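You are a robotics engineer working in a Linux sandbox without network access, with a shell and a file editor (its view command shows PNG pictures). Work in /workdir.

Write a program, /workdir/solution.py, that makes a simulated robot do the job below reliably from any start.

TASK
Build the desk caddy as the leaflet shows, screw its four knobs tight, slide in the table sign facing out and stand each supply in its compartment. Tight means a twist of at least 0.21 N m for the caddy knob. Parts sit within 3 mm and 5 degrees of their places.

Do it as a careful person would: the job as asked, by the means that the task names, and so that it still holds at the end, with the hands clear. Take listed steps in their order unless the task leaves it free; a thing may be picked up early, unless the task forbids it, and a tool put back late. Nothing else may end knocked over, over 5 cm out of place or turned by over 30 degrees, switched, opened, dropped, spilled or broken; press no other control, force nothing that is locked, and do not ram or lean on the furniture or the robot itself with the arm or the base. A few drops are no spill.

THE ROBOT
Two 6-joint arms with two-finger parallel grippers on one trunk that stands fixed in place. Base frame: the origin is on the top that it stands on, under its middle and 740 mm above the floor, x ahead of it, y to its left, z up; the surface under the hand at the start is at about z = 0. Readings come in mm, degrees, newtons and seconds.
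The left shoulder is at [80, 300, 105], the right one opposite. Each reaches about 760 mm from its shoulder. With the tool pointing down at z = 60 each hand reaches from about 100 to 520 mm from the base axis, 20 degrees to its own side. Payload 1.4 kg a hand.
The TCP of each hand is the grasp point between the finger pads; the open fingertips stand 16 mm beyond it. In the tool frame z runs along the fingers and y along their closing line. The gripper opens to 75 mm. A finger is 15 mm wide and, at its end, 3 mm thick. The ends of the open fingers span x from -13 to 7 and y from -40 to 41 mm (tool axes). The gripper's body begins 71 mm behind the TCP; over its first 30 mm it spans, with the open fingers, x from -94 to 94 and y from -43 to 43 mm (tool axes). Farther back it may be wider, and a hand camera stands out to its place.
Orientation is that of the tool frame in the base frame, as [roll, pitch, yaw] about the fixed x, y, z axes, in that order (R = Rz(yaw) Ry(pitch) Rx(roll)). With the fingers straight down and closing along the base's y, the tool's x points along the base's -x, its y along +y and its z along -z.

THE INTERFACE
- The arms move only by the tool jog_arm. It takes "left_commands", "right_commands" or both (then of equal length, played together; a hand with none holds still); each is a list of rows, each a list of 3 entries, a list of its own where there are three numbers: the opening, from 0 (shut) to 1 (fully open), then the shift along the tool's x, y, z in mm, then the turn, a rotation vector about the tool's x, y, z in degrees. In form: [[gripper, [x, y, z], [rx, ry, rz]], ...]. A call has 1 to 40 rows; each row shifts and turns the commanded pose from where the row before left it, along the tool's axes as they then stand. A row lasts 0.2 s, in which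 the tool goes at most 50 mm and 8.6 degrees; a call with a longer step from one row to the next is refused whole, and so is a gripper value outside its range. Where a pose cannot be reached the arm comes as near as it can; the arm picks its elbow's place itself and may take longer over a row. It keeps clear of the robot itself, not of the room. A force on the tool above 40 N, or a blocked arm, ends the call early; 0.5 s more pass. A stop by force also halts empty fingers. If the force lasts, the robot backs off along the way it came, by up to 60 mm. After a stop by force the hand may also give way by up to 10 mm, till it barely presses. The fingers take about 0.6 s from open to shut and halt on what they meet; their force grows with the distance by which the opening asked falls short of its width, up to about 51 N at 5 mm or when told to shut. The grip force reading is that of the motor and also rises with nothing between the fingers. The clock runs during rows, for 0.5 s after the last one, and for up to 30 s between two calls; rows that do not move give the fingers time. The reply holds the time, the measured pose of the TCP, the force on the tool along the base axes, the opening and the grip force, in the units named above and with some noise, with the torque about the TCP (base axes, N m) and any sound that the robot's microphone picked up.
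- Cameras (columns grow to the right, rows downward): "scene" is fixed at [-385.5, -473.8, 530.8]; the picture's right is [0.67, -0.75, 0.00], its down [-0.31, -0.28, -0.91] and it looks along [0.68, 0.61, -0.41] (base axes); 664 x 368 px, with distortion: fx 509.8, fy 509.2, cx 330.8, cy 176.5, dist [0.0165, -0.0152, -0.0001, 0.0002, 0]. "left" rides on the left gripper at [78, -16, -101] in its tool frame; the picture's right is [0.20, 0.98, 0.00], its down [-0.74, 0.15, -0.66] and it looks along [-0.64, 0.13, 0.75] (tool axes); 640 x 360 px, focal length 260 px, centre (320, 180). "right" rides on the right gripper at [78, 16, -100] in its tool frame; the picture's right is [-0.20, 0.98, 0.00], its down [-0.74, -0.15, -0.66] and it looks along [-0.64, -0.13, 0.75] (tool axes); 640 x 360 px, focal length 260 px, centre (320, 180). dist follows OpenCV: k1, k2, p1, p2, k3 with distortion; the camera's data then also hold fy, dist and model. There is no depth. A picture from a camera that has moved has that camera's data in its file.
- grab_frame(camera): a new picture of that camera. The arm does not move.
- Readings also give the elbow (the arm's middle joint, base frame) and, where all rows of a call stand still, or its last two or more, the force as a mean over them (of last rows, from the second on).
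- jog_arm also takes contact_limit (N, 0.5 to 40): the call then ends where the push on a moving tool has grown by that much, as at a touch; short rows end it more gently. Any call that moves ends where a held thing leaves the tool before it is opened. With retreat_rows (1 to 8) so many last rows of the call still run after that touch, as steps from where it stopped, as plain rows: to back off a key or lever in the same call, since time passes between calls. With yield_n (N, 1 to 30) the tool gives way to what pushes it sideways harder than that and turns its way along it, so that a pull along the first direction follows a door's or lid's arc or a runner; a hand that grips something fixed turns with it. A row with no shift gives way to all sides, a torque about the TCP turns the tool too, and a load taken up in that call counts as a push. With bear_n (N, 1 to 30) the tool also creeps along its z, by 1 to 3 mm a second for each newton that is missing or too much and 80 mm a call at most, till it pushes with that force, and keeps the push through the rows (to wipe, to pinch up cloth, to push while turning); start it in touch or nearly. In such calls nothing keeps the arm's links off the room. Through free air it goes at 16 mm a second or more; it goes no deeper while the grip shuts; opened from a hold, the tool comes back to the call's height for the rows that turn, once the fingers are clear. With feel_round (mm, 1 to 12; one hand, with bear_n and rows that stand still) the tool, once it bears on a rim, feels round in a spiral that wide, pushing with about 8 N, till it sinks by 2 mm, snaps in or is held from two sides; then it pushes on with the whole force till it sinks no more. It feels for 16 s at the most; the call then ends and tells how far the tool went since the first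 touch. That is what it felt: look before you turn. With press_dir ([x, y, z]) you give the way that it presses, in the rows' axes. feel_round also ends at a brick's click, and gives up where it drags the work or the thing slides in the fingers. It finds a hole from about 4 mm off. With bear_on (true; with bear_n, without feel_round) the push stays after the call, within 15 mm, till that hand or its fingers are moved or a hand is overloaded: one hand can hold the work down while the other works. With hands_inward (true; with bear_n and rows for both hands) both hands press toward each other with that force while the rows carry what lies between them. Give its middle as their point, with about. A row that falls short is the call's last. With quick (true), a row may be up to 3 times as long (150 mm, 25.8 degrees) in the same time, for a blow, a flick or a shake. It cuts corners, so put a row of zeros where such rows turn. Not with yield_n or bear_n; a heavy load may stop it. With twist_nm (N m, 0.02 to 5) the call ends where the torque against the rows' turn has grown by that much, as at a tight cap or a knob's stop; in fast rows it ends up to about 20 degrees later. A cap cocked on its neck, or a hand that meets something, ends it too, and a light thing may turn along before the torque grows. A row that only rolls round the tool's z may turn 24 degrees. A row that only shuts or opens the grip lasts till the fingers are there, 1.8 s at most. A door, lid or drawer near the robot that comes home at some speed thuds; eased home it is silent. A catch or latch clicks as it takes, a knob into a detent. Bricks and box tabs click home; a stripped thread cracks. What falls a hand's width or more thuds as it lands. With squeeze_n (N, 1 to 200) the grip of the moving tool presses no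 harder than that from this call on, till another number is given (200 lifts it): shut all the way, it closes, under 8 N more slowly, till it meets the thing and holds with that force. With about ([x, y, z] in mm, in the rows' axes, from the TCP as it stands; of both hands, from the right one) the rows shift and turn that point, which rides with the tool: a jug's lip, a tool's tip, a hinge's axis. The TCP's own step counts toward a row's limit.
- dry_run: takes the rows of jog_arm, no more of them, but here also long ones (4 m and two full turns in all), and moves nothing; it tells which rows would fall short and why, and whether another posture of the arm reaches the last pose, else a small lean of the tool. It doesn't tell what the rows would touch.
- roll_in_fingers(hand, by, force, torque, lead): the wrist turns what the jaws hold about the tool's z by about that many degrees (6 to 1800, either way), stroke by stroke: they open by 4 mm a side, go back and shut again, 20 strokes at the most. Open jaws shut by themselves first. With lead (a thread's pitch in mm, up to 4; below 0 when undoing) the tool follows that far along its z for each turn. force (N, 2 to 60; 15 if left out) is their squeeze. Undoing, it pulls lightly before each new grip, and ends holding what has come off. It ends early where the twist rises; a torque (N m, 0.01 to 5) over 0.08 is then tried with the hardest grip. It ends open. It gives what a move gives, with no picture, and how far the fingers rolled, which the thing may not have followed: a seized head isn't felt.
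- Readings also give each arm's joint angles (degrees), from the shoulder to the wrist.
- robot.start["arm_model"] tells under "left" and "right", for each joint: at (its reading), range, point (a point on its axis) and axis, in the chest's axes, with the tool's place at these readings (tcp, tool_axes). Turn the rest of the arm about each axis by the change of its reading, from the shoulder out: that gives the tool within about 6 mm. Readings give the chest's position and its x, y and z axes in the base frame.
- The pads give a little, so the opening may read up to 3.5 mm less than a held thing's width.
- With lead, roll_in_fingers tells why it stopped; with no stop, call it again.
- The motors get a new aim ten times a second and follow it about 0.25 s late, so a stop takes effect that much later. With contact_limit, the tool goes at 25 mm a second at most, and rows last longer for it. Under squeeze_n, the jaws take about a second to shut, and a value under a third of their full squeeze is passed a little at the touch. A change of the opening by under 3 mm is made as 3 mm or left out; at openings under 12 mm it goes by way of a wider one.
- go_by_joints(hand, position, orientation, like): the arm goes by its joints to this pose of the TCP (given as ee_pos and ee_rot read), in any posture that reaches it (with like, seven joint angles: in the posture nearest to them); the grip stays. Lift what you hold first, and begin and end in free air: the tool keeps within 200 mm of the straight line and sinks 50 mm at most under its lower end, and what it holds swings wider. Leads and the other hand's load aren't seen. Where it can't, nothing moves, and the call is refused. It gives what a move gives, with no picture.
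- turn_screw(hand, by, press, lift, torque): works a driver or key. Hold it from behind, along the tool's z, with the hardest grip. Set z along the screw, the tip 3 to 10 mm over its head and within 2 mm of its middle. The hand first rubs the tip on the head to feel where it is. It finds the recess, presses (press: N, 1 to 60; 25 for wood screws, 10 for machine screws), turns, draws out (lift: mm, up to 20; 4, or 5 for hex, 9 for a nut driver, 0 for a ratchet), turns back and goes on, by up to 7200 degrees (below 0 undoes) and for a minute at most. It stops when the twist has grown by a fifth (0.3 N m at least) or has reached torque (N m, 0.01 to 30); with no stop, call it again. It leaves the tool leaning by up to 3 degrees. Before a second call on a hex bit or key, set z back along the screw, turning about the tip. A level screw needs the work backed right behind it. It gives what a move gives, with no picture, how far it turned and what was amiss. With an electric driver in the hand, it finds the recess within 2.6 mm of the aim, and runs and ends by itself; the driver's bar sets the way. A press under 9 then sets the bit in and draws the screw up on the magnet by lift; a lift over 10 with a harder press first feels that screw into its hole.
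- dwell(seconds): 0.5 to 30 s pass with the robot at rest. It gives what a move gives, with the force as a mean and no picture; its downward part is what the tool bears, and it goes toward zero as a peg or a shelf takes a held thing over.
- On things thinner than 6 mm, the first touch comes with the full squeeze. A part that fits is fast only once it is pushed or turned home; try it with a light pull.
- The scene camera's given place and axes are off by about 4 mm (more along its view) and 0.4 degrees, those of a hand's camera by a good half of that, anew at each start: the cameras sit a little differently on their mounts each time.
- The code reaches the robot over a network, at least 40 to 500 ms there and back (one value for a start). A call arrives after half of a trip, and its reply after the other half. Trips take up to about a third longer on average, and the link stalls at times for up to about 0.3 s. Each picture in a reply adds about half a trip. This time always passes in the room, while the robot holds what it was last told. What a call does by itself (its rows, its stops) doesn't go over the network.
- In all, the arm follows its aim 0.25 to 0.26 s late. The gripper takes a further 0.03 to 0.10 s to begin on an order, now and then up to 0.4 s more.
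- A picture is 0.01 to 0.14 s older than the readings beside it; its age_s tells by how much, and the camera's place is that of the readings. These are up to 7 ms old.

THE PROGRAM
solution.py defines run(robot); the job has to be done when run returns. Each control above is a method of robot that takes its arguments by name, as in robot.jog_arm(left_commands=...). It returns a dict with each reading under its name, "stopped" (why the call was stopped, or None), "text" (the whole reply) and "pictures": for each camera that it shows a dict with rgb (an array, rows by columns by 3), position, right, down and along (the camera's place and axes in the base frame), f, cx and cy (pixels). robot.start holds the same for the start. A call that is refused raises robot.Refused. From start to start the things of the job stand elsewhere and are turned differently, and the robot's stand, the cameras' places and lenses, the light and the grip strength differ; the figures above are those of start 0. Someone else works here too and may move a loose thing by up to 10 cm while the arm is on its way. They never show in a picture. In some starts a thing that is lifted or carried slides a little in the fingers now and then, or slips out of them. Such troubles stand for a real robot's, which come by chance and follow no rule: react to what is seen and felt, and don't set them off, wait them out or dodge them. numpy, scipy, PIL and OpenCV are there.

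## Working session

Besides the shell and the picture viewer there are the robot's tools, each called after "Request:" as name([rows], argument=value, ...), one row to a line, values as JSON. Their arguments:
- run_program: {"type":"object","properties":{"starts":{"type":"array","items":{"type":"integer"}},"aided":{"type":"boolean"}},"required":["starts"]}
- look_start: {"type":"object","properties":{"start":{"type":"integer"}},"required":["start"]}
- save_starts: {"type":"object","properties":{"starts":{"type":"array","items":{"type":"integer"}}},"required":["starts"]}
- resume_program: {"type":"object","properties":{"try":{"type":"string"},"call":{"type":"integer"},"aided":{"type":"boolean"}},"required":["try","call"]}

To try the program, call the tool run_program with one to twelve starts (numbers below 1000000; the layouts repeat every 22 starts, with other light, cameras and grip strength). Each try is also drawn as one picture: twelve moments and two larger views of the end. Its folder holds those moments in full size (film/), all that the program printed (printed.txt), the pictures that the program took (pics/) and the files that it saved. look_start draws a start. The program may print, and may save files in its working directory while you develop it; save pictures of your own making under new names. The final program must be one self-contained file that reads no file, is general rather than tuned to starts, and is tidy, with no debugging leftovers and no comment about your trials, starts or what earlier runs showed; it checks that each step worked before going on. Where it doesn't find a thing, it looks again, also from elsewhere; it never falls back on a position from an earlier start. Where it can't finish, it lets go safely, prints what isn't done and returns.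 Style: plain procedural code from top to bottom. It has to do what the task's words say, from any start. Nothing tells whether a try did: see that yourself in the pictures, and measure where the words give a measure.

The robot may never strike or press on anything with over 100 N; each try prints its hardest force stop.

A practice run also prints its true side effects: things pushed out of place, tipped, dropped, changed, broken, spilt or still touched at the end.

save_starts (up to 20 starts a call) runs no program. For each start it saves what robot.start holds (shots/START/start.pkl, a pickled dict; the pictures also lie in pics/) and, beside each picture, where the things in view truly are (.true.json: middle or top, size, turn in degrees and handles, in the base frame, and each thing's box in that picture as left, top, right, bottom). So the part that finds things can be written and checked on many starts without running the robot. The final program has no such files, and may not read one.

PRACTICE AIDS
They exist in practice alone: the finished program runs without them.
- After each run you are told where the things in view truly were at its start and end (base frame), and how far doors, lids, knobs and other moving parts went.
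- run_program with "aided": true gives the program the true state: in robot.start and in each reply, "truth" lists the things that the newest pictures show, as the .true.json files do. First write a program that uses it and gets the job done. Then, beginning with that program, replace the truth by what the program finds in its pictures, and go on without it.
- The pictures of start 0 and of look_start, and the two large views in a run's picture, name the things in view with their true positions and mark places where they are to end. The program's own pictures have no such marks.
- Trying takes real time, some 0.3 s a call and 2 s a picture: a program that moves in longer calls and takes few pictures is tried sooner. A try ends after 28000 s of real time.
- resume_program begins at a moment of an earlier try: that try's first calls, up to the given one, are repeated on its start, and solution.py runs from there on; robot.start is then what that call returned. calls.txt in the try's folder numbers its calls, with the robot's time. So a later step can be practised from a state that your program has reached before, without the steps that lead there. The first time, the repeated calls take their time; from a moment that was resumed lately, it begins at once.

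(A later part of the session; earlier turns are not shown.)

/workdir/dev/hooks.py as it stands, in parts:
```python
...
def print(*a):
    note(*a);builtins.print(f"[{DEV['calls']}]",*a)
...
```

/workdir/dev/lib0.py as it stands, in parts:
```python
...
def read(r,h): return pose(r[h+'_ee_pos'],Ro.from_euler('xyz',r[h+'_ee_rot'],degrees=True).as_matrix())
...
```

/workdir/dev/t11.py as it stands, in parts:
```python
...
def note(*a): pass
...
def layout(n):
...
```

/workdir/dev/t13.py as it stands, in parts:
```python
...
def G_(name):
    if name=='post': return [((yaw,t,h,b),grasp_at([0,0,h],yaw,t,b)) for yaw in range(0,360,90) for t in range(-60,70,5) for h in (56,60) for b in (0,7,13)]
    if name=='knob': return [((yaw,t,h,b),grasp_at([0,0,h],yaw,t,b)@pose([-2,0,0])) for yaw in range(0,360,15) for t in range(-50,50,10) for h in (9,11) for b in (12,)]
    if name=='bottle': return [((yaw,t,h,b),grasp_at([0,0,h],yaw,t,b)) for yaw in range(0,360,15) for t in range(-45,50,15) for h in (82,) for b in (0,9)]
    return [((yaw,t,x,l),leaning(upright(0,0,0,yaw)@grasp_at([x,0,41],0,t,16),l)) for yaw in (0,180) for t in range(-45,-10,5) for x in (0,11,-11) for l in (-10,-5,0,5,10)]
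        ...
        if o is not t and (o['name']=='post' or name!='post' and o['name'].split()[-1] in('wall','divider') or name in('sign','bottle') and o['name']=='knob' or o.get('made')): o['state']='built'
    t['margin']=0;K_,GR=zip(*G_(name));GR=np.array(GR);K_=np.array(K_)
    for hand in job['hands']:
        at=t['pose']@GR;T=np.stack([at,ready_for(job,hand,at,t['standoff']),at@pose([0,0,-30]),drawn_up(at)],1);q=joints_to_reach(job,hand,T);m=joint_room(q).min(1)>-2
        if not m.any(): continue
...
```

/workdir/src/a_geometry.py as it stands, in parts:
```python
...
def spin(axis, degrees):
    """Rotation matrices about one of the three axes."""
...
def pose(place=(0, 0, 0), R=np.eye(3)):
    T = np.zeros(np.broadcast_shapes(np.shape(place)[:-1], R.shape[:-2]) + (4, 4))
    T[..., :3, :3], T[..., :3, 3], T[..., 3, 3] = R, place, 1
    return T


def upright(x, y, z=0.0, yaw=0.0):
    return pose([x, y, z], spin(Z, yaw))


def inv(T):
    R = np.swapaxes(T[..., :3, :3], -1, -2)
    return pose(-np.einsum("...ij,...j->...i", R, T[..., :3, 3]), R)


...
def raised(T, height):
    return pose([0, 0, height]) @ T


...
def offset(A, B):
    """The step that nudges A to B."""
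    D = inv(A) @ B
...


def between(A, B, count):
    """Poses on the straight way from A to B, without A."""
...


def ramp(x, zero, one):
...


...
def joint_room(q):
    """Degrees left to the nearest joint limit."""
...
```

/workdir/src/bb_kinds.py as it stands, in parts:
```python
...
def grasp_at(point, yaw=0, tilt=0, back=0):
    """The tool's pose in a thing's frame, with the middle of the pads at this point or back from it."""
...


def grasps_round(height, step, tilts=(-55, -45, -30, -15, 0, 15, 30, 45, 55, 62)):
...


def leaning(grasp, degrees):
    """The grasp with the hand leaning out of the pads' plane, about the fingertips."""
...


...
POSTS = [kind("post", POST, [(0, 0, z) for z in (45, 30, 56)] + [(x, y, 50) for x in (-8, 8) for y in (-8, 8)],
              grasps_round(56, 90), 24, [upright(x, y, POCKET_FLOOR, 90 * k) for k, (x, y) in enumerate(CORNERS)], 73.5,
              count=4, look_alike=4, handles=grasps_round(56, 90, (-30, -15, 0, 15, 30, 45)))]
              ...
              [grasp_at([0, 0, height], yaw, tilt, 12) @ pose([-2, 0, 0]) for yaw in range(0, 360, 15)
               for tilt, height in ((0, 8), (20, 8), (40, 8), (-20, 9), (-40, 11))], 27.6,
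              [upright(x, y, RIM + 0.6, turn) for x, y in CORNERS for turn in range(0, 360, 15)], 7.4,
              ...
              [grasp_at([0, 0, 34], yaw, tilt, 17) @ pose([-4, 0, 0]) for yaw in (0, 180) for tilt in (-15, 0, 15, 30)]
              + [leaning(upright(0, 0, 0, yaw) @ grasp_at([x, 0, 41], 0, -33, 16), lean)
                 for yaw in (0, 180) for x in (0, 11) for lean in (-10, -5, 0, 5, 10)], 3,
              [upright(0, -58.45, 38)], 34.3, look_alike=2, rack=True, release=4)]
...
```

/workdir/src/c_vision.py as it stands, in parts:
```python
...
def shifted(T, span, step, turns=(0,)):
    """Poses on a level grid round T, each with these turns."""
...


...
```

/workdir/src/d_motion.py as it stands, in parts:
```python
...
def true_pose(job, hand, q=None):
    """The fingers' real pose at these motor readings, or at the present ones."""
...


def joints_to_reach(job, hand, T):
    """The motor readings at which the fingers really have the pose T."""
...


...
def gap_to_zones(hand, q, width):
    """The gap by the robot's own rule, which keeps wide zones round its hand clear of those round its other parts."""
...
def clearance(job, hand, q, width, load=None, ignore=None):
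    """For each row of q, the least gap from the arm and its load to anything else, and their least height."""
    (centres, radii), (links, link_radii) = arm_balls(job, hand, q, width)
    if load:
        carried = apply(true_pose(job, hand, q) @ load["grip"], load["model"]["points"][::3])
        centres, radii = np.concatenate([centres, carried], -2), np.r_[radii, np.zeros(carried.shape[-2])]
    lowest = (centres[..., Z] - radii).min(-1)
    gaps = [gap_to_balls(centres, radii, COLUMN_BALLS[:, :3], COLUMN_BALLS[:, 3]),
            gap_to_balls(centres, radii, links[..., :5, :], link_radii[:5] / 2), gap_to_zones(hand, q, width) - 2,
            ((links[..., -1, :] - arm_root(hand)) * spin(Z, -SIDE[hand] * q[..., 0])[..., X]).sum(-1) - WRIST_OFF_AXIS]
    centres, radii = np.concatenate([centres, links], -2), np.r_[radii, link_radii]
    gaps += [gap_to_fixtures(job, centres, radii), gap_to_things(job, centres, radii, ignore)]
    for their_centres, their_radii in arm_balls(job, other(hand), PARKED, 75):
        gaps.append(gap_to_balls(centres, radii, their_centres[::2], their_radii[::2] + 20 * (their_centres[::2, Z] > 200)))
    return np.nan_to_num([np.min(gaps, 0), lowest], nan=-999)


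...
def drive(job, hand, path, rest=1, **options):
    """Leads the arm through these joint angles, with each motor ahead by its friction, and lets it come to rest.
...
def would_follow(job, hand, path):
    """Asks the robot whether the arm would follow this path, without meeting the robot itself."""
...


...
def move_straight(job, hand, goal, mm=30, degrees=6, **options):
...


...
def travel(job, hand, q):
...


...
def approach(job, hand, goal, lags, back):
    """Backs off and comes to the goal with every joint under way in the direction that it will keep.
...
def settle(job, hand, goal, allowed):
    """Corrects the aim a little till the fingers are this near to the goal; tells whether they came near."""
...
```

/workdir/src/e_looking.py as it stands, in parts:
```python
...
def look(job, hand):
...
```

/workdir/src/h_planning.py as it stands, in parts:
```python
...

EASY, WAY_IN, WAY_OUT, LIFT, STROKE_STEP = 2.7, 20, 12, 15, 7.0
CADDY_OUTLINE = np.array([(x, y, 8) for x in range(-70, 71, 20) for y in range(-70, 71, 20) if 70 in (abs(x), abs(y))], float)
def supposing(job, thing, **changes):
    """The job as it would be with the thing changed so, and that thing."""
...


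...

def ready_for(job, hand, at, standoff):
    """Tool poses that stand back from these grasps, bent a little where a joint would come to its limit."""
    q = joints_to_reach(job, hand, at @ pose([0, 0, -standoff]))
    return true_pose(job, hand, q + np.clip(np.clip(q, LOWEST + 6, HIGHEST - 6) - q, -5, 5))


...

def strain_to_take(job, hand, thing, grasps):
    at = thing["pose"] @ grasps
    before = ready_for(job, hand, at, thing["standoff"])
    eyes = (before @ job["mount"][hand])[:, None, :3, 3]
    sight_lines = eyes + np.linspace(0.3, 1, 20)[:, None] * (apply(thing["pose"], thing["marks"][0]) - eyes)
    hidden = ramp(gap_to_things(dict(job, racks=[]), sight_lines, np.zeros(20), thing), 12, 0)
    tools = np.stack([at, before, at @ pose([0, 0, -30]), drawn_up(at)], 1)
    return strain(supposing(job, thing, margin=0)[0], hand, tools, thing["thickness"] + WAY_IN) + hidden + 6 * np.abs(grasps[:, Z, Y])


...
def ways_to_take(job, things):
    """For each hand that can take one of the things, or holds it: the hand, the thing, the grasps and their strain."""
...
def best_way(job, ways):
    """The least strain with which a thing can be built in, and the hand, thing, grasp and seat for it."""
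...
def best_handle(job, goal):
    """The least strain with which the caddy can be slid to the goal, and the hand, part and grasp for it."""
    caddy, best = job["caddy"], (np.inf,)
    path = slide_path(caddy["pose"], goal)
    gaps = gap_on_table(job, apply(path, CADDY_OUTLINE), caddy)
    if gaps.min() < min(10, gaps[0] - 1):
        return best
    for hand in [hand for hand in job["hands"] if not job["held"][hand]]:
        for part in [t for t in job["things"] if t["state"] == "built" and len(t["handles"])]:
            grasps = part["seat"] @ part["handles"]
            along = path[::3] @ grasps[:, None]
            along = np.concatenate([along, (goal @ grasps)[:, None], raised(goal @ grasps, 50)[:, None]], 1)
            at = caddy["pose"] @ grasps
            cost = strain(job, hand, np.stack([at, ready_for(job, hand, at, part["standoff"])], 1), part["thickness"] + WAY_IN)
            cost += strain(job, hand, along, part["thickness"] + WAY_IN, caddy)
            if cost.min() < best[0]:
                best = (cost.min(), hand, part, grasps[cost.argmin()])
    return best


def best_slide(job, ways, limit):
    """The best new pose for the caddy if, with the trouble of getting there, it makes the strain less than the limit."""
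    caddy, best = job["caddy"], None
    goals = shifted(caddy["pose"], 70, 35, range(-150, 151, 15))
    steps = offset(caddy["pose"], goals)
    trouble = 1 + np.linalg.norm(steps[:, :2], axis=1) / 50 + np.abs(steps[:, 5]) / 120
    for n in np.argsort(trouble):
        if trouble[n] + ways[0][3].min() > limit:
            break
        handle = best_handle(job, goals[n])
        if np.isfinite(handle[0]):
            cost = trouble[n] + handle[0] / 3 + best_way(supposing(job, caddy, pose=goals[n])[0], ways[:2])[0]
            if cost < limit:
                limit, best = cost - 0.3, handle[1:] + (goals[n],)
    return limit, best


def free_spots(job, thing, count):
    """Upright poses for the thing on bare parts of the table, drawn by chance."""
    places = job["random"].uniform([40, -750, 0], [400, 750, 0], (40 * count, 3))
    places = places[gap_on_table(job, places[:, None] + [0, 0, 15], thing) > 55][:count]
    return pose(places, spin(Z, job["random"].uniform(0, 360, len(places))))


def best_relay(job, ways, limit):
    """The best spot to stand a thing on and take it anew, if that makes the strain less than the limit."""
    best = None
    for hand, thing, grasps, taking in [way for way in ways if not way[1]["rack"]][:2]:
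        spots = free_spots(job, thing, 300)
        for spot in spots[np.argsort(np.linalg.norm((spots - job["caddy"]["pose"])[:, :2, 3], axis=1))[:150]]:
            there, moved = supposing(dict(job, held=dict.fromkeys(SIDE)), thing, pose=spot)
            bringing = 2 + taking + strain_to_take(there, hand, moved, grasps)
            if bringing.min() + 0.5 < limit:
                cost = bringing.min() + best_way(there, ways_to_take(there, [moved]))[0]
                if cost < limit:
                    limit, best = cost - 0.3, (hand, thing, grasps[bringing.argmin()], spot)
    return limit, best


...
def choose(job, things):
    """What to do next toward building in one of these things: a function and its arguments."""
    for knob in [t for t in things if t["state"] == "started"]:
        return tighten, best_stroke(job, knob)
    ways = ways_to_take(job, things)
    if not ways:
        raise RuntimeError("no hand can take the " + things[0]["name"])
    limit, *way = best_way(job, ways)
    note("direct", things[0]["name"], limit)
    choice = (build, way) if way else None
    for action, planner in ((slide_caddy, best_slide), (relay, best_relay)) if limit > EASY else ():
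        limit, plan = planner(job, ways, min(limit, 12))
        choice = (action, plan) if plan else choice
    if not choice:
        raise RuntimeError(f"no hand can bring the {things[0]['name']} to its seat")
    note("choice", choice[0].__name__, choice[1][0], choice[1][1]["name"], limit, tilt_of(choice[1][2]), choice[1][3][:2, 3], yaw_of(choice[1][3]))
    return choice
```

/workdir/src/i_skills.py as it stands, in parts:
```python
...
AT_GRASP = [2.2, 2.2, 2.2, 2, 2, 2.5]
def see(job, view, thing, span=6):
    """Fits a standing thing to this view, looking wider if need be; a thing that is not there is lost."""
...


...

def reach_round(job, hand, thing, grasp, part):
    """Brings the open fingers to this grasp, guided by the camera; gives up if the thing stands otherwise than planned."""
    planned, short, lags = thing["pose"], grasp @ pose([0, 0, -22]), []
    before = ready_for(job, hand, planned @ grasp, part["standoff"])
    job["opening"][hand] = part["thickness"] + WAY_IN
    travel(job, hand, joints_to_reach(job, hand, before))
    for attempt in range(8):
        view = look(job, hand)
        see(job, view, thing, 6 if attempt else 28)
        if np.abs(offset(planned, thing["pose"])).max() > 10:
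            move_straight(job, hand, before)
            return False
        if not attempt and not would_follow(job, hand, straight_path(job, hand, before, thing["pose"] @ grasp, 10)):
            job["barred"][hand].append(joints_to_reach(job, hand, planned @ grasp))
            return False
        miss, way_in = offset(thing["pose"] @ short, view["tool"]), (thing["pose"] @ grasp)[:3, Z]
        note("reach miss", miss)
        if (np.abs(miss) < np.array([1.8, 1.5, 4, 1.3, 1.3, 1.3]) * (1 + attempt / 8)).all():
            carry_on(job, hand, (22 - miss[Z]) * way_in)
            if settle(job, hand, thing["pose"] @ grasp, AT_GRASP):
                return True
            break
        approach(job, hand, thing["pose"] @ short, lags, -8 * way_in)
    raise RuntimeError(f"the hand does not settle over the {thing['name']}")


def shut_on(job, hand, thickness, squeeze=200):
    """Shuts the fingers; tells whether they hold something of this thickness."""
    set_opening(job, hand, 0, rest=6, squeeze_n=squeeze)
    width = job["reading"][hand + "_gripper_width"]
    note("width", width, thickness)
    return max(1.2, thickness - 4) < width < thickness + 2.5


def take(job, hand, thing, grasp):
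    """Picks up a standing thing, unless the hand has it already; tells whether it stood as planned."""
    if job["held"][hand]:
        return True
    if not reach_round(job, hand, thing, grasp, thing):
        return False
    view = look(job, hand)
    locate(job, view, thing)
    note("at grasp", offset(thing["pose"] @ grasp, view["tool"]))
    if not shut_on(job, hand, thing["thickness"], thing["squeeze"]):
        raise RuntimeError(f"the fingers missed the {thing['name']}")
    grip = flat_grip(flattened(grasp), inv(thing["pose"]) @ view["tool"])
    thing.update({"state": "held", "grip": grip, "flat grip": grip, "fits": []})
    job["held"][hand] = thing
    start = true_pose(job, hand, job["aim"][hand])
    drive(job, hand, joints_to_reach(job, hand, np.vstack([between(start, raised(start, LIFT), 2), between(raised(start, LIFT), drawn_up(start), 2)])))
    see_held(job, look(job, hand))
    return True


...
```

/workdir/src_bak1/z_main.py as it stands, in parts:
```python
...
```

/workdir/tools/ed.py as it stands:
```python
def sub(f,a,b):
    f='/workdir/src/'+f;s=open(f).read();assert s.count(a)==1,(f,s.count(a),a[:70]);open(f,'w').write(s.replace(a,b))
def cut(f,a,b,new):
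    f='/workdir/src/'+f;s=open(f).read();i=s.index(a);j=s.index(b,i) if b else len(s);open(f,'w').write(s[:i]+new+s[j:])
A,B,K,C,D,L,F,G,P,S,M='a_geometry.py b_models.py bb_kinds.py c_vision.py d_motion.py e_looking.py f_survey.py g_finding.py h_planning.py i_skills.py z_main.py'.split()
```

```bash
cd /workdir && cat > /tmp/e4.py <<'E'
exec(open('/workdir/tools/ed.py').read())
cut(P,'def ready_for','def strain_to_take','''def eased(job, hand, tools):
    """These tool poses, pitched about the fingers' closing line where a joint would come near its limit."""
    options = tools[..., None, :, :] @ pose(R=spin(Y, np.array([0, 4, -4, 8, -8, 12, -12, 16, -16, 21, -21.0])))
    best = np.minimum(joint_room(joints_to_reach(job, hand, options)), 6).argmax(-1)
    return np.take_along_axis(options, best[..., None, None, None], -3)[..., 0, :, :]


def backed_off(job, hand, at, distance):
    return eased(job, hand, at @ pose([0, 0, -distance]))


def drawn_up(job, hand, at):
    """Tool poses after a thing is lifted off its place and drawn back along the fingers."""
    return backed_off(job, hand, raised(at, LIFT), LIFT)


''')
sub(P,'before = ready_for(job, hand, at, thing["standoff"])','before = backed_off(job, hand, at, thing["standoff"])')
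sub(P,'at @ pose([0, 0, -30]), drawn_up(at)]','backed_off(job, hand, at, SHORT + 5), drawn_up(job, hand, at)]')
sub(P,'ready_for(job, hand, at, part["standoff"])','backed_off(job, hand, at, part["standoff"])')
sub(P,'WAY_OUT, LIFT, STROKE_STEP = 2.7, 20, 12, 15, 7.0','WAY_OUT, SHORT, LIFT, STROKE_STEP = 2.7, 20, 12, 22, 15, 7.0')
cut(S,'def reach_round','def shut_on','''def reach_round(job, hand, thing, grasp, part):
    """Brings the open fingers to this grasp, guided by the camera; gives up if the thing stands otherwise than planned."""
    planned, lags = thing["pose"], []
    before = backed_off(job, hand, planned @ grasp, part["standoff"])
    short = inv(planned) @ backed_off(job, hand, planned @ grasp, SHORT)
    job["opening"][hand] = part["thickness"] + WAY_IN
    travel(job, hand, joints_to_reach(job, hand, before))
    for attempt in range(8):
        view = look(job, hand)
        see(job, view, thing, 6 if attempt else 28)
        at = thing["pose"] @ grasp
        if np.abs(offset(planned, thing["pose"])).max() > 10:
            move_straight(job, hand, before)
            return False
        if not attempt and not would_follow(job, hand, joints_to_reach(job, hand, np.array([thing["pose"] @ short, at, drawn_up(job, hand, at)]))):
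            job["barred"][hand].append(joints_to_reach(job, hand, at))
            return False
        miss = offset(thing["pose"] @ short, view["tool"])
        note("reach miss", miss)
        if (np.abs(miss) < np.array([1.8, 1.5, 4, 1.3, 1.3, 1.3]) * (1 + attempt / 8)).all():
            move_straight(job, hand, at @ inv(view["tool"]) @ true_pose(job, hand, job["aim"][hand]), 8, 3)
            if settle(job, hand, at, AT_GRASP):
                return True
            break
        approach(job, hand, thing["pose"] @ short, lags, -8 * at[:3, Z])
    raise RuntimeError(f"the hand does not settle over the {thing['name']}")


''')
sub(S,'''    drive(job, hand, joints_to_reach(job, hand, np.vstack([between(start, raised(start, LIFT), 2), between(raised(start, LIFT), drawn_up(start), 2)])))
''','''    move_straight(job, hand, eased(job, hand, raised(start, LIFT)), 8, rest=0)
    move_straight(job, hand, drawn_up(job, hand, start), 8)
''')
E
python3 /tmp/e4.py; sed -i "s/ready_for(job,hand,at,t\['standoff'\]),at@pose(\[0,0,-30\]),drawn_up(at)/backed_off(job,hand,at,t['standoff']),backed_off(job,hand,at,27),drawn_up(job,hand,at)/; s/for t in range(-50,50,10) for h in (9,11)/for t in range(-50,50,5) for h in (11,)/" dev/t13.py; python3 dev/t13.py "[(5,'post',(145,286)),(7,'knob',(126,-249)),(17,'post',(143,250)),(19,'post',(133,357)),(9,'post',(461,867)),(18,'sign',(0,0)),(20,'sign',(0,0))]" | grep -v "right \[270  6"; grep -h "truly, at the start" -r runs/*start9/ 2>/dev/null | head -2; python3 - <<'E'
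exec(open('/workdir/dev/t11.py').read().split("if len(sys.argv)>2")[0])
for n in (9,7):print([(t['name'],t['pose'][:2,3].round().tolist(),t.get('made',0)) for t in layout(n)['things']])
E
```

```text
5 post left [270 -35  60  13] 5 ['own@0=7', 'zone@0=9', 'things@0=5'] [  9.   6. 128.  82.  90.   0.]
5 post left [270 -30  60  13] 3 ['own@0=3', 'zone@0=4', 'things@0=8'] [  9.   1. 129.  80.  90.   0.]
5 post left [270 -30  56  13] 3 ['own@0=3', 'zone@0=3', 'things@0=6'] [  9.   1. 130.  79.  90.   0.]
5 post left [270 -35  56  13] 3 ['own@3=6', 'zone@3=7', 'things@0=3'] [  9.   6. 128.  81.  90.   0.]
7 knob left [195  45  11  12] -3 ['zone@0=-3', 'things@0=-2'] [ 74.  63.  38.  66.  47. -71.]
7 knob left [210  45  11  12] -3 ['zone@0=-3', 'things@0=-2'] [ 75.  49.  65.  40.  52. -51.]
7 knob right [315 -25  11  12] 1 ['zone@3=2', 'things@0=1', 'room@0=1'] [ -2.  -7. 146.  64.  79.  25.]
7 knob right [  0 -25  11  12] -3 ['own@0=6', 'zone@0=-3', 'things@0=-2'] [ 25.   0. 139.  65.  86.   9.]
7 knob right [  0 -30  11  12] -3 ['zone@0=3', 'things@0=-3'] [ 24.   6. 137.  67.  86.   8.]
7 knob right [315 -20  11  12] -4 ['zone@0=-2', 'things@0=5', 'room@0=-4'] [ -0. -13. 147.  63.  80.  28.]
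17 post left [270 -60  56  13] 7 ['zone@0=7', 'things@0=8'] [-28.  21. 136.  80.  66.  15.]
17 post left [270 -60  60  13] 6 ['zone@0=6', 'things@0=8', 'room@1=7'] [-28.  20. 135.  81.  66.  15.]
17 post left [270 -55  56  13] 6 ['zone@0=6', 'things@0=8'] [-27.  16. 137.  79.  67.  18.]
17 post left [270 -60  60   7] 5 ['zone@3=5', 'things@0=8'] [-27.  20. 137.  80.  65.  15.]
19 post left [270 -35  60  13] 5 ['own@3=8', 'zone@3=8', 'things@0=5'] [-31.   7. 126.  82.  93.  -4.]
19 post left [270 -30  60  13] 4 ['own@0=4', 'zone@0=4', 'things@0=8'] [-31.   2. 128.  80.  93.  -4.]
19 post left [270 -30  56  13] 2 ['own@0=4', 'zone@0=2', 'things@0=7'] [-31.   2. 129.  79.  93.  -4.]
19 post left [270 -35  56  13] 1 ['own@0=7', 'zone@0=7', 'things@0=1'] [-31.   7. 127.  81.  93.  -4.]
18 sign left [180 -35  11 -10] 1 ['zone@0=1', 'things@0=4'] [-55.  -3. 140.  77.  78.  34.]
18 sign left [180 -30  11 -10] 0 ['zone@0=-0', 'things@0=8'] [-52.  -8. 140.  77.  79.  37.]
18 sign left [180 -35  11  -5] -1 ['zone@0=-1', 'things@0=0'] [-58.  -5. 141.  77.  76.  29.]
18 sign left [180 -40   0 -10] -1 ['zone@0=-1', 'things@0=2'] [-56.   0. 141.  77.  75.  33.]
20 sign right [180 -35  11 -10] 0 ['zone@0=1', 'things@0=-0'] [ 55.  -3. 140.  77. 102. -34.]
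20 sign right [180 -30  11 -10] 0 ['zone@0=-0', 'things@0=2'] [ 52.  -8. 140.  77. 101. -37.]
20 sign right [180 -35  11  -5] -1 ['zone@0=-1', 'things@0=1'] [ 58.  -5. 141.  77. 104. -29.]
20 sign right [180 -40  11  -5] -1 ['zone@3=0', 'things@0=-1'] [ 60.   1. 140.  77. 105. -27.]
[('caddy', [197.0, 501.0], 0), ('glue bottle', [388.0, 390.0], 0), ('crayon tube', [280.0, 151.0], 0), ('glue stick', [404.0, 523.0], 0), ('pencil tube', [101.0, 101.0], 0), ('red wall', [206.0, 705.0], 0), ('yellow wall', [292.0, 705.0], 0), ('green wall', [336.0, 705.0], 0), ('blue wall', [248.0, 705.0], 0), ('upper divider', [295.0, 345.0], 0), ('lower divider', [255.0, 345.0], 0), ('table sign', [190.0, 345.0], 0), ('post', [148.0, 627.0], 0), ('post', [461.0, 867.0], 0), ('post', [351.0, 494.0], 0), ('post', [40.0, 663.0], 0), ('knob', [94.0, 709.0], 1), ('knob', [394.0, 290.0], 1), ('knob', [201.0, 246.0], 1), ('knob', [202.0, 97.0], 1)]
[('caddy', [260.0, -130.0], 0), ('glue bottle', [96.0, -442.0], 0), ('crayon tube', [560.0, -423.0], 0), ('glue stick', [428.0, -300.0], 0), ('pencil tube', [207.0, -447.0], 0), ('red wall', [206.0, 55.0], 0), ('yellow wall', [292.0, 55.0], 0), ('green wall', [336.0, 55.0], 0), ('blue wall', [248.0, 55.0], 0), ('upper divider', [295.0, -305.0], 0), ('lower divider', [255.0, -305.0], 0), ('table sign', [190.0, -305.0], 0), ('post', [161.0, 170.0], 0), ('post', [232.0, 173.0], 0), ('post', [270.0, 229.0], 0), ('post', [79.0, -72.0], 1), ('knob', [126.0, -249.0], 0), ('knob', [414.0, -422.0], 0), ('knob', [86.0, 84.0], 1), ('knob', [138.0, -34.0], 1)]
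```

```bash
cd /workdir && cat > /tmp/e5.py <<'E'
exec(open('/workdir/tools/ed.py').read())
sub(P,'''    return eased(job, hand, at @ pose([0, 0, -distance]))
''','''    """Tool poses back from these along the fingers, and more upward where the camera hangs low under the hand."""
    upward = ramp(-at[..., Z, X], 0.5, 1.2)
    return eased(job, hand, at @ pose(-distance * np.stack([upward, 0 * upward, 1 - upward / 4], -1)))
''')
sub(P,'supposing(job, thing, margin=0)','supposing(job, thing, margin=-3)')
sub(D,'gap_to_zones(hand, q, width) - 2,','gap_to_zones(hand, q, width) + min(2 * job["troubles"] - 2, 6),')
sub(K,'''              grasps_round(56, 90), 24,''','''              grasps_round(56, 90) + [grasp_at([0, 0, 59], yaw, tilt, 13) for yaw in range(0, 360, 90) for tilt in (-30, -35, -40)],
              24,''')
sub(K,'((0, 8), (20, 8), (40, 8), (-20, 9), (-40, 11))','((0, 8), (20, 8), (40, 8), (-20, 9), (-30, 10), (-40, 11))')
sub(K,'''[leaning(upright(0, 0, 0, yaw) @ grasp_at([x, 0, 41], 0, -33, 16), lean)
                 for yaw in (0, 180) for x in (0, 11) for lean in (-10, -5, 0, 5, 10)]''','''[leaning(upright(0, 0, 0, yaw) @ grasp_at([x, 0, 41], 0, tilt, 16), lean)
                 for yaw in (0, 180) for x in (0, -12, 12) for tilt in (-28, -34) for lean in (-12, -6, 0, 6, 12)]''')
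sub(S,'''    if not shut_on(job, hand, thing["thickness"], thing["squeeze"]):
''','''    lean = abs(grasp[Z, Y])
    if not shut_on(job, hand, thing["thickness"] + 10 * lean, 10 if lean > 0.05 else thing["squeeze"]):
''')
sub(S,'move_straight(job, hand, drawn_up(job, hand, start), 8)','move_straight(job, hand, drawn_up(job, hand, start), 8, squeeze_n=thing["squeeze"])')
cut(P,'def best_slide','def free_spots','''def best_slide(job, strain_there, limit, least=0.0):
    """The best new pose for the caddy if, with the trouble of getting there, it makes a strain less than the limit."""
    caddy, best = job["caddy"], None
    goals = shifted(caddy["pose"], 70, 35, range(-150, 151, 15))
    steps = offset(caddy["pose"], goals)
    trouble = 1 + np.linalg.norm(steps[:, :2], axis=1) / 50 + np.abs(steps[:, 5]) / 120
    for n in np.argsort(trouble)[1:]:
        if trouble[n] + least > limit:
            break
        handle = best_handle(job, goals[n])
        if np.isfinite(handle[0]):
            cost = trouble[n] + handle[0] / 3 + strain_there(supposing(job, caddy, pose=goals[n])[0])
            if cost < limit:
                limit, best = cost - 0.3, handle[1:] + (goals[n],)
    return limit, best


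def strain_with_relay(job, things):
    """The least strain with which one of the things can be taken and, in another grasp if need be, built in."""
    for _, thing, _, taking in ways_to_take(job, things)[:1]:
        grasps = thing["grasps"]
        return taking.min() + best_way(job, [(hand, thing, grasps, np.zeros(len(grasps))) for hand in job["hands"]])[0]
    return np.inf


''')
cut(P,'    ways = ways_to_take(job, things)\n    if not ways:','    note("choice"','''    ways, choices = ways_to_take(job, things), []
    limit, *way = best_way(job, ways)
    note("direct", things[0]["name"], limit)
    choices.append((build, way))
    if ways and limit > EASY:
        limit, plan = best_slide(job, lambda there: best_way(there, ways[:2])[0], min(limit, HARDEST), ways[0][3].min())
        choices += [(slide_caddy, plan), (relay, best_relay(job, ways, limit))]
    if not any(plan for _, plan in choices):
        limit = min(strain_with_relay(job, things), HARDEST) + job["troubles"]
        choices.append((slide_caddy, best_slide(job, lambda there: strain_with_relay(there, things), limit, 3)[1]))
    if not any(plan for _, plan in choices):
        raise RuntimeError(f"no hand can bring the {things[0]['name']} to its seat")
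    choice = [choice for choice in choices if choice[1]][-1]
''')
sub(P,'''                    limit, best = cost - 0.3, (hand, thing, grasps[bringing.argmin()], spot)
    return limit, best''','''                    limit, best = cost - 0.3, (hand, thing, grasps[bringing.argmin()], spot)
    return best''')
sub(P,'EASY, WAY_IN, WAY_OUT, SHORT, LIFT, STROKE_STEP = 2.7, 20, 12, 22, 15, 7.0','EASY, HARDEST = 2.7, 14\nWAY_IN, WAY_OUT, SHORT, LIFT, STROKE_STEP = 20, 12, 22, 15, 7.0')
E
python3 /tmp/e5.py; sed -i "s/t\['margin'\]=0/t['margin']=-3/" dev/t13.py;  (timeout 570 python3 dev/t11.py 1,5,7,17,19 > /tmp/p1.txt 2>&1 & timeout 570 python3 dev/t11.py 9,18,20 > /tmp/p2.txt 2>&1; wait); cat /tmp/p1.txt /tmp/p2.txt | cut -c1-720
```

```text
1 246s Rpos0:1.2 Rpos0:1.4 Rpos15:2.2 Rpos15:2.2 Rblu10:0.5 Rred10:0.9 SLIDE(r [-34.  -9. -60.]) Ryel10:1.0 SLIDE(r [  9.  34. 150.]) Rgre10:0.7 Rlow10:0.7 Rupp10:0.9 Rkno0:0.5 Rkno0:0.5 Rkno0:1.6 RELAY(l knob [392. 135.] t0 to [ 112. -124.]) Rkno0:1.3 Rtab0:2.2 Rglu15:3.4 Rcra30:4.3 SLIDE(r [ 34.   9. -15.]) Rglu30:4.1 SLIDE(r [ 0. -0. 15.]) Rpen30:5.1
5 156s Lpos15:1.0 Lpos0:1.3 Lpos15:2.6 SLIDE(l [-34.   7.  60.]) Lpos30:3.4 Lblu10:0.5 Lgre10:1.2 Lred10:1.5 Lyel0:1.6 Llow20:0.8 Lupp20:0.9 Lkno0:0.5 Lkno0:0.9 Lkno0:1.3 Rkno0:1.3 Ltab15:1.1 Rglu30:2.4 Rcra30:2.8 Rglu30:4.1 Lpen30:3.4
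9 224s Lpos15:1.2 Lpos0:1.3 SLIDE(l [ 0.  0. 30.]) Lpos15:1.5 FAIL(no hand can bring the post to its seat [461. 867.]) Lred20:0.8 Lyel10:1.1 SLIDE(l [ -5. -35. -60.]) Lgre20:1.0 SLIDE(l [  0.   0. -90.]) Lblu20:1.0 Llow10:0.6 Lupp10:1.2 Lkno0:0.5 Lkno0:0.5 Lkno0:0.8 Lkno0:2.3 Ltab15:2.0 Lglu15:1.8 Lcra30:3.4 SLIDE(l [ -0.   0. -30.]) Lglu30:3.4 SLIDE(l [ 0.  0. 90.]) Lpen30:3.8
18 176s Lpos15:1.1 Lpos15:1.6 SLIDE(l [  0.   0. -60.]) Lpos30:1.7 SLIDE(l [ 0. -0. 30.]) RELAY(l post [225. 902.] t45 to [180. -14.]) Lpos0:2.4 Lgre10:0.6 Lyel10:1.4 Lblu10:1.6 SLIDE(l [ 25.  24. -60.]) SLIDE(l [-34.  -8. -15.]) Lred10:1.7 Llow0:2.0 Lupp10:1.2 Lkno0:0.5 Lkno0:0.6 Lkno0:0.7 RELAY(l knob [354. 739.] t20 to [ 83. 662.]) Lkno0:0.8 SLIDE(l [ 0.  0. 30.]) SLIDE(l [35. -1.  0.]) Ltab30:6.6 Lglu15:1.6 Lcra30:4.5 Lglu30:7.0 SLIDE(l [ 69. -71.  90.]) Lpen30:3.8
```

```bash
cd /workdir && ls && wc -l src/*.py && ps aux | grep python | head; ls runs | tail -5
```

```text
dev
pics
runs
shots
solution.py
src
src_bak1
src_bak_032
start0
tools
v
   145 src/a_geometry.py
   104 src/b_models.py
    97 src/bb_kinds.py
   224 src/c_vision.py
   312 src/d_motion.py
   301 src/e_looking.py
    76 src/f_survey.py
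   170 src/g_finding.py
   229 src/h_planning.py
   373 src/i_skills.py
    94 src/z_main.py
  2125 total
agent     9428  0.0  0.0   4320  2668 ?        S    20:23   0:00 grep python
032_start120
032_start123
033_start0
034_start111
035_start0
```

```bash
cd /workdir && cat src/z_main.py && cat src/h_planning.py
```

```text
# ---------------------------------------------------------------- the job

def new_job(robot):
    caddy = dict(name="caddy", model=BASE, rest=np.eye(4), signs=np.zeros(1), rack=False, margin=0, state="lost")
    job = {"robot": robot, "reading": robot.start, "random": np.random.default_rng(0), "troubles": 0,
           "caddy": caddy, "things": [caddy] + [dict(kind, state="lost", missing=False) for kind in KINDS for _ in range(kind["count"])],
           "racks": [], "far edge": ([0], [NEAREST_LEAFLET]), "back wall": 600, "side edges": (-NEAREST_WALL, NEAREST_WALL),
           "floor": OVER_EVERYTHING, "hands": list(SIDE), "at work": None, "held": dict.fromkeys(SIDE),
           "error": dict.fromkeys(SIDE, np.zeros(9)), "tint": dict.fromkeys(SIDE, USUAL_TINT),
           "opening": dict.fromkeys(SIDE, 75), "lead": dict.fromkeys(SIDE, np.zeros(6)), "aim known": dict.fromkeys(SIDE, False),
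           "barred": {hand: [] for hand in SIDE}, "aim": {}, "mount": {}}
    for hand in SIDE:
        picture = robot.start["pictures"][hand]
        axes = Rotation.from_matrix(np.array([picture["right"], picture["down"], picture["along"]]).T).as_matrix()
        job["mount"][hand] = inv(read_pose(robot.start, hand)) @ pose(picture["position"], axes)
        job["aim"][hand] = motor_joints(job, hand)
    return job


def attempt(job, action, *arguments):
    """Runs an action; tells whether it went without a mishap."""
    try:
        action(job, *arguments)
        return True
    except (RuntimeError, job["robot"].Refused) as trouble:
        print("Trouble:", trouble)
        return False


def recover(job):
    """After a mishap, notes whether the hand still has its thing, lets go of anything else and lifts the hand clear."""
    hand = job["at work"]
    if hand:
        thing, width = job["held"][hand], job["reading"][hand + "_gripper_width"]
        if thing and width < max(1.2, thing["thickness"] - 5):
            job["held"][hand], thing["state"] = None, "lost"
        elif thing and thing["state"] == "threaded":
            job["held"][hand] = None
            build_in(job, thing, thing["seat"], "started")
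        if not job["held"][hand] and job["opening"][hand] == 0 and width > 1.2:
            set_opening(job, hand, width + WAY_OUT, rest=3)
        start = true_pose(job, hand, job["aim"][hand])
        path = straight_path(job, hand, start, raised(start, np.clip(150 - start[Z, 3], 5, 70)), 10)
        drive(job, hand, path[np.minimum.accumulate(joint_room(path)) > 1])


def advance(job, things):
    """Does the next action toward building in one of these things; a lost one is looked for at once and again at last."""
    for thing in [job["caddy"]] + things:
        if thing["state"] == "lost" and (thing is job["caddy"] or not thing["missing"] or all(t["missing"] for t in things)):
            thing["missing"] = True
            search(job, thing)
        thing["missing"] = thing["state"] == "lost"
    action, plan = choose(job, [t for t in things if not t["missing"]])
    action(job, *plan)


def do_step(job, kinds):
    """Builds in all things of these kinds, trying again after mishaps; tells whether they are all in."""
    names, job["troubles"] = [kind["name"] for kind in kinds], 0
    for _ in range(40):
        left = [t for t in job["things"] if t["name"] in names and t["state"] != "built"]
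        if not left or job["troubles"] > 8:
            break
        checkpoint(job, "before " + left[0]["name"])
        if not attempt(job, advance, left):
            job["troubles"] += 1
            attempt(job, recover)
    return not left


def put_away(job, hand):
    """Sets down what the hand still holds and parks it."""
    if job["held"][hand]:
        spots = free_spots(job, job["held"][hand], 300)
        tools = spots @ inv(job["held"][hand]["grip"])
        set_down(job, hand, spots[strain(job, hand, np.stack([tools, raised(tools, 50)], 1), 50).argmin()])
    park(job, hand)


def finish_job(job):
    for hand in sorted(SIDE, key=lambda hand: hand != job["at work"]):
        attempt(job, put_away, hand)
    left = [t["name"] for t in job["things"][1:] if t["state"] != "built"]
    print("Not done: " + ", ".join(left) if left else "The caddy is built and filled.")


def run(robot):
    job = new_job(robot)
    if attempt(job, survey):
        for kinds in STEPS:
            if not do_step(job, kinds):
                break
    finish_job(job)
# ---------------------------------------------------------------- choosing hand, grasp and seat

EASY, HARDEST = 2.7, 14
WAY_IN, WAY_OUT, SHORT, LIFT, STROKE_STEP = 20, 12, 22, 15, 7.0
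CADDY_OUTLINE = np.array([(x, y, 8) for x in range(-70, 71, 20) for y in range(-70, 71, 20) if 70 in (abs(x), abs(y))], float)


def supposing(job, thing, **changes):
    """The job as it would be with the thing changed so, and that thing."""
    moved = dict(thing, **changes)
    things = [moved if t is thing else t for t in job["things"]]
    return dict(job, things=things, caddy=things[0]), moved


def tilt_of(tools):
    return np.degrees(np.arccos(np.clip(-tools[..., Z, Z], -1, 1)))


def strain(job, hand, tools, width, ignore=None):
    """For each row of tool poses, how near it comes to the joints' limits and to things; infinite if too near."""
    q = joints_to_reach(job, hand, tools)
    room, gap = joint_room(q).min(1), np.zeros(len(q))
    within = room > 1
    for barred in job["barred"][hand]:
        within &= np.abs(q - barred).max(2).min(1) > 7
    if within.any():
        gaps, heights = clearance(job, hand, q[within].reshape(-1, 6), width, ignore=ignore)
        gap[within] = np.minimum(gaps, 4 * heights).reshape(within.sum(), -1).min(1)
    chance = job["random"].uniform(0, min(job["troubles"], 4) / 2, len(q))
    near_limits = 1.5 * ramp(room, 16, 3) + 2 * ramp(room, 4, 1)
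    return np.where(gap > 0, near_limits + ramp(gap, 7, 0) + tilt_of(tools[:, 0]) / 50 + chance, np.inf)


def eased(job, hand, tools):
    """These tool poses, pitched about the fingers' closing line where a joint would come near its limit."""
    options = tools[..., None, :, :] @ pose(R=spin(Y, np.array([0, 4, -4, 8, -8, 12, -12, 16, -16, 21, -21.0])))
    best = np.minimum(joint_room(joints_to_reach(job, hand, options)), 6).argmax(-1)
    return np.take_along_axis(options, best[..., None, None, None], -3)[..., 0, :, :]


def backed_off(job, hand, at, distance):
    """Tool poses back from these along the fingers, and more upward where the camera hangs low under the hand."""
    upward = ramp(-at[..., Z, X], 0.5, 1.2)
    return eased(job, hand, at @ pose(-distance * np.stack([upward, 0 * upward, 1 - upward / 4], -1)))


def drawn_up(job, hand, at):
    """Tool poses after a thing is lifted off its place and drawn back along the fingers."""
    return backed_off(job, hand, raised(at, LIFT), LIFT)


def strain_to_take(job, hand, thing, grasps):
    at = thing["pose"] @ grasps
    before = backed_off(job, hand, at, thing["standoff"])
    eyes = (before @ job["mount"][hand])[:, None, :3, 3]
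    sight_lines = eyes + np.linspace(0.3, 1, 20)[:, None] * (apply(thing["pose"], thing["marks"][0]) - eyes)
    hidden = ramp(gap_to_things(dict(job, racks=[]), sight_lines, np.zeros(20), thing), 12, 0)
    tools = np.stack([at, before, backed_off(job, hand, at, SHORT + 5), drawn_up(job, hand, at)], 1)
    return strain(supposing(job, thing, margin=-3)[0], hand, tools, thing["thickness"] + WAY_IN) + hidden + 6 * np.abs(grasps[:, Z, Y])


def waiting_height(job, thing):
    """How high over its seat a thing is clear of all that is in the caddy."""
    return max(thing["entry"] + 20, job["caddy"]["model"]["bounds"][1][Z] + 10 - thing["seats"][0][Z, 3])


def strain_to_seat(job, hand, thing, seats, grasps):
    """The strain for each seat with each grasp; the camera should see much of the caddy from over the seat."""
    tools, which = np.unique((seats[:, None] @ [flattened(grasp) for grasp in grasps]).reshape(-1, 4, 4).round(5), axis=0, return_inverse=True)
    at, caddy = job["caddy"]["pose"] @ raised(tools, thing["release"]), job["caddy"]["pose"]
    over = raised(at, waiting_height(job, thing) - thing["release"])
    swung = [turned(raised(at, height), angle) for angle in thing["swing"] for height in (0, 25)]
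    cost = strain(job, hand, np.stack([at, over] + swung, 1), thing["thickness"] + WAY_OUT)
    cost += ramp(np.linalg.norm(at[:, :2, 3] - arm_root(hand)[:2], axis=1), 380, 560)
    seen = sight_of(over @ job["mount"][hand], open_view(job, hand, thing["thickness"]), apply(caddy, CADDY_OUTLINE)) > 0
    cost += 2 * ramp(seen.mean(1), 0.5, 0.15) + np.where((tilt_of(at) > thing["steepest"]) | (seen.mean(1) < 0.15), np.inf, 0)
    return cost[which].reshape(len(seats), -1)


def is_in(thing):
    return thing["state"] in ("started", "built")


def free_seats(job, thing):
    taken = [t["seat"][:3, 3] for t in job["things"] if is_in(t) and t["name"] == thing["name"]]
    return np.array([s for s in thing["seats"] if all(np.linalg.norm(s[:3, 3] - place) > 20 for place in taken)])


def ways_to_take(job, things):
    """For each hand that can take one of the things, or holds it: the hand, the thing, the grasps and their strain."""
    ways = [(hand, held, inv(held["grip"])[None], np.zeros(1)) for hand, held in job["held"].items() if held]
    for hand in job["hands"] if not ways else []:
        for thing in things:
            cost = strain_to_take(job, hand, thing, thing["grasps"])
            if np.isfinite(cost).any():
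                ways.append((hand, thing, thing["grasps"][np.isfinite(cost)], cost[np.isfinite(cost)]))
    return sorted(ways, key=lambda way: way[3].min())


def best_way(job, ways):
    """The least strain with which a thing can be built in, and the hand, thing, grasp and seat for it."""
    best = (np.inf,)
    for hand, thing, grasps, taking in ways:
        if taking.min() < best[0]:
            seats = free_seats(job, thing)
            cost = taking + strain_to_seat(job, hand, thing, seats, grasps)
            seat, grasp = np.unravel_index(cost.argmin(), cost.shape)
            if cost.min() < best[0]:
                best = (cost.min(), hand, thing, grasps[grasp], seats[seat])
    return best


def gap_on_table(job, points, ignore):
    """For each row of points near the table, the least gap to things, fixtures and whatever else lies about."""
    radii = np.zeros(points.shape[1])
    clutter = job["clutter"].query(points[..., :2])[0].min(1)
    return np.minimum.reduce([gap_to_things(job, points, radii, ignore), gap_to_fixtures(job, points, radii), clutter,
                              gap_to_balls(points, radii, COLUMN_BALLS[:, :3], COLUMN_BALLS[:, 3] + 25)])


def slide_path(start, goal):
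    """Poses by which the caddy slides and turns from start to goal, both included."""
    shift, turn = (goal - start)[:3, 3], wrap(yaw_of(goal) - yaw_of(start))
    shares = np.linspace(0, 1, int(max(np.linalg.norm(shift) / 8, abs(turn) / 4)) + 2)
    return pose(shares[:, None] * shift) @ turned(start, shares * turn)


def best_handle(job, goal):
    """The least strain with which the caddy can be slid to the goal, and the hand, part and grasp for it."""
    caddy, best = job["caddy"], (np.inf,)
    path = slide_path(caddy["pose"], goal)
    gaps = gap_on_table(job, apply(path, CADDY_OUTLINE), caddy)
    if gaps.min() < min(10, gaps[0] - 1):
        return best
    for hand in [hand for hand in job["hands"] if not job["held"][hand]]:
        for part in [t for t in job["things"] if t["state"] == "built" and len(t["handles"])]:
            grasps = part["seat"] @ part["handles"]
            along = path[::3] @ grasps[:, None]
            along = np.concatenate([along, (goal @ grasps)[:, None], raised(goal @ grasps, 50)[:, None]], 1)
            at = caddy["pose"] @ grasps
            cost = strain(job, hand, np.stack([at, backed_off(job, hand, at, part["standoff"])], 1), part["thickness"] + WAY_IN)
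            cost += strain(job, hand, along, part["thickness"] + WAY_IN, caddy)
            if cost.min() < best[0]:
                best = (cost.min(), hand, part, grasps[cost.argmin()])
    return best


def best_slide(job, strain_there, limit, least=0.0):
    """The best new pose for the caddy if, with the trouble of getting there, it makes a strain less than the limit."""
    caddy, best = job["caddy"], None
    goals = shifted(caddy["pose"], 70, 35, range(-150, 151, 15))
    steps = offset(caddy["pose"], goals)
    trouble = 1 + np.linalg.norm(steps[:, :2], axis=1) / 50 + np.abs(steps[:, 5]) / 120
    for n in np.argsort(trouble)[1:]:
        if trouble[n] + least > limit:
            break
        handle = best_handle(job, goals[n])
        if np.isfinite(handle[0]):
            cost = trouble[n] + handle[0] / 3 + strain_there(supposing(job, caddy, pose=goals[n])[0])
            if cost < limit:
                limit, best = cost - 0.3, handle[1:] + (goals[n],)
    return limit, best


def strain_with_relay(job, things):
    """The least strain with which one of the things can be taken and, in another grasp if need be, built in."""
    for _, thing, _, taking in ways_to_take(job, things)[:1]:
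        grasps = thing["grasps"]
        return taking.min() + best_way(job, [(hand, thing, grasps, np.zeros(len(grasps))) for hand in job["hands"]])[0]
    return np.inf


def free_spots(job, thing, count):
    """Upright poses for the thing on bare parts of the table, drawn by chance."""
    places = job["random"].uniform([40, -750, 0], [400, 750, 0], (40 * count, 3))
    places = places[gap_on_table(job, places[:, None] + [0, 0, 15], thing) > 55][:count]
    return pose(places, spin(Z, job["random"].uniform(0, 360, len(places))))


def best_relay(job, ways, limit):
    """The best spot to stand a thing on and take it anew, if that makes the strain less than the limit."""
    best = None
    for hand, thing, grasps, taking in [way for way in ways if not way[1]["rack"]][:2]:
        spots = free_spots(job, thing, 300)
        for spot in spots[np.argsort(np.linalg.norm((spots - job["caddy"]["pose"])[:, :2, 3], axis=1))[:150]]:
            there, moved = supposing(dict(job, held=dict.fromkeys(SIDE)), thing, pose=spot)
            bringing = 2 + taking + strain_to_take(there, hand, moved, grasps)
            if bringing.min() + 0.5 < limit:
                cost = bringing.min() + best_way(there, ways_to_take(there, [moved]))[0]
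                if cost < limit:
                    limit, best = cost - 0.3, (hand, thing, grasps[bringing.argmin()], spot)
    return best


def best_stroke(job, knob):
    """The hand that can turn farthest round a knob on its stud, and its grasps along that clockwise stroke."""
    grasps, strokes = turned(raised(knob["seat"] @ knob["grasps"][0], 1), np.arange(360, -360, -STROKE_STEP)), []
    tools = job["caddy"]["pose"] @ grasps
    for hand in job["hands"]:
        free = np.isfinite(strain(job, hand, np.stack([tools, raised(tools, knob["standoff"])], 1), knob["thickness"] + WAY_IN))
        free &= np.minimum(*(joint_room(joints_to_reach(job, hand, raised(tools, z))) for z in (0, -40))) > 9
        strokes += [(hand, knob, grasps[stretch]) for stretch in ndimage.find_objects(ndimage.label(free)[0])]
    strokes = [stroke for stroke in strokes if len(stroke[2]) > 7]
    if not strokes:
        raise RuntimeError("no hand can turn the knob")
    return max(strokes, key=lambda stroke: len(stroke[2]) + 5 * (stroke[0] == job["at work"]))


def choose(job, things):
    """What to do next toward building in one of these things: a function and its arguments."""
    for knob in [t for t in things if t["state"] == "started"]:
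        return tighten, best_stroke(job, knob)
    ways, choices = ways_to_take(job, things), []
    limit, *way = best_way(job, ways)
    note("direct", things[0]["name"], limit)
    choices.append((build, way))
    if ways and limit > EASY:
        limit, plan = best_slide(job, lambda there: best_way(there, ways[:2])[0], min(limit, HARDEST), ways[0][3].min())
        choices += [(slide_caddy, plan), (relay, best_relay(job, ways, limit))]
    if not any(plan for _, plan in choices):
        limit = min(strain_with_relay(job, things), HARDEST) + job["troubles"]
        choices.append((slide_caddy, best_slide(job, lambda there: strain_with_relay(there, things), limit, 3)[1]))
    if not any(plan for _, plan in choices):
        raise RuntimeError(f"no hand can bring the {things[0]['name']} to its seat")
    choice = [choice for choice in choices if choice[1]][-1]
    note("choice", choice[0].__name__, choice[1][0], choice[1][1]["name"], limit, tilt_of(choice[1][2]), choice[1][3][:2, 3], yaw_of(choice[1][3]))
    return choice
```

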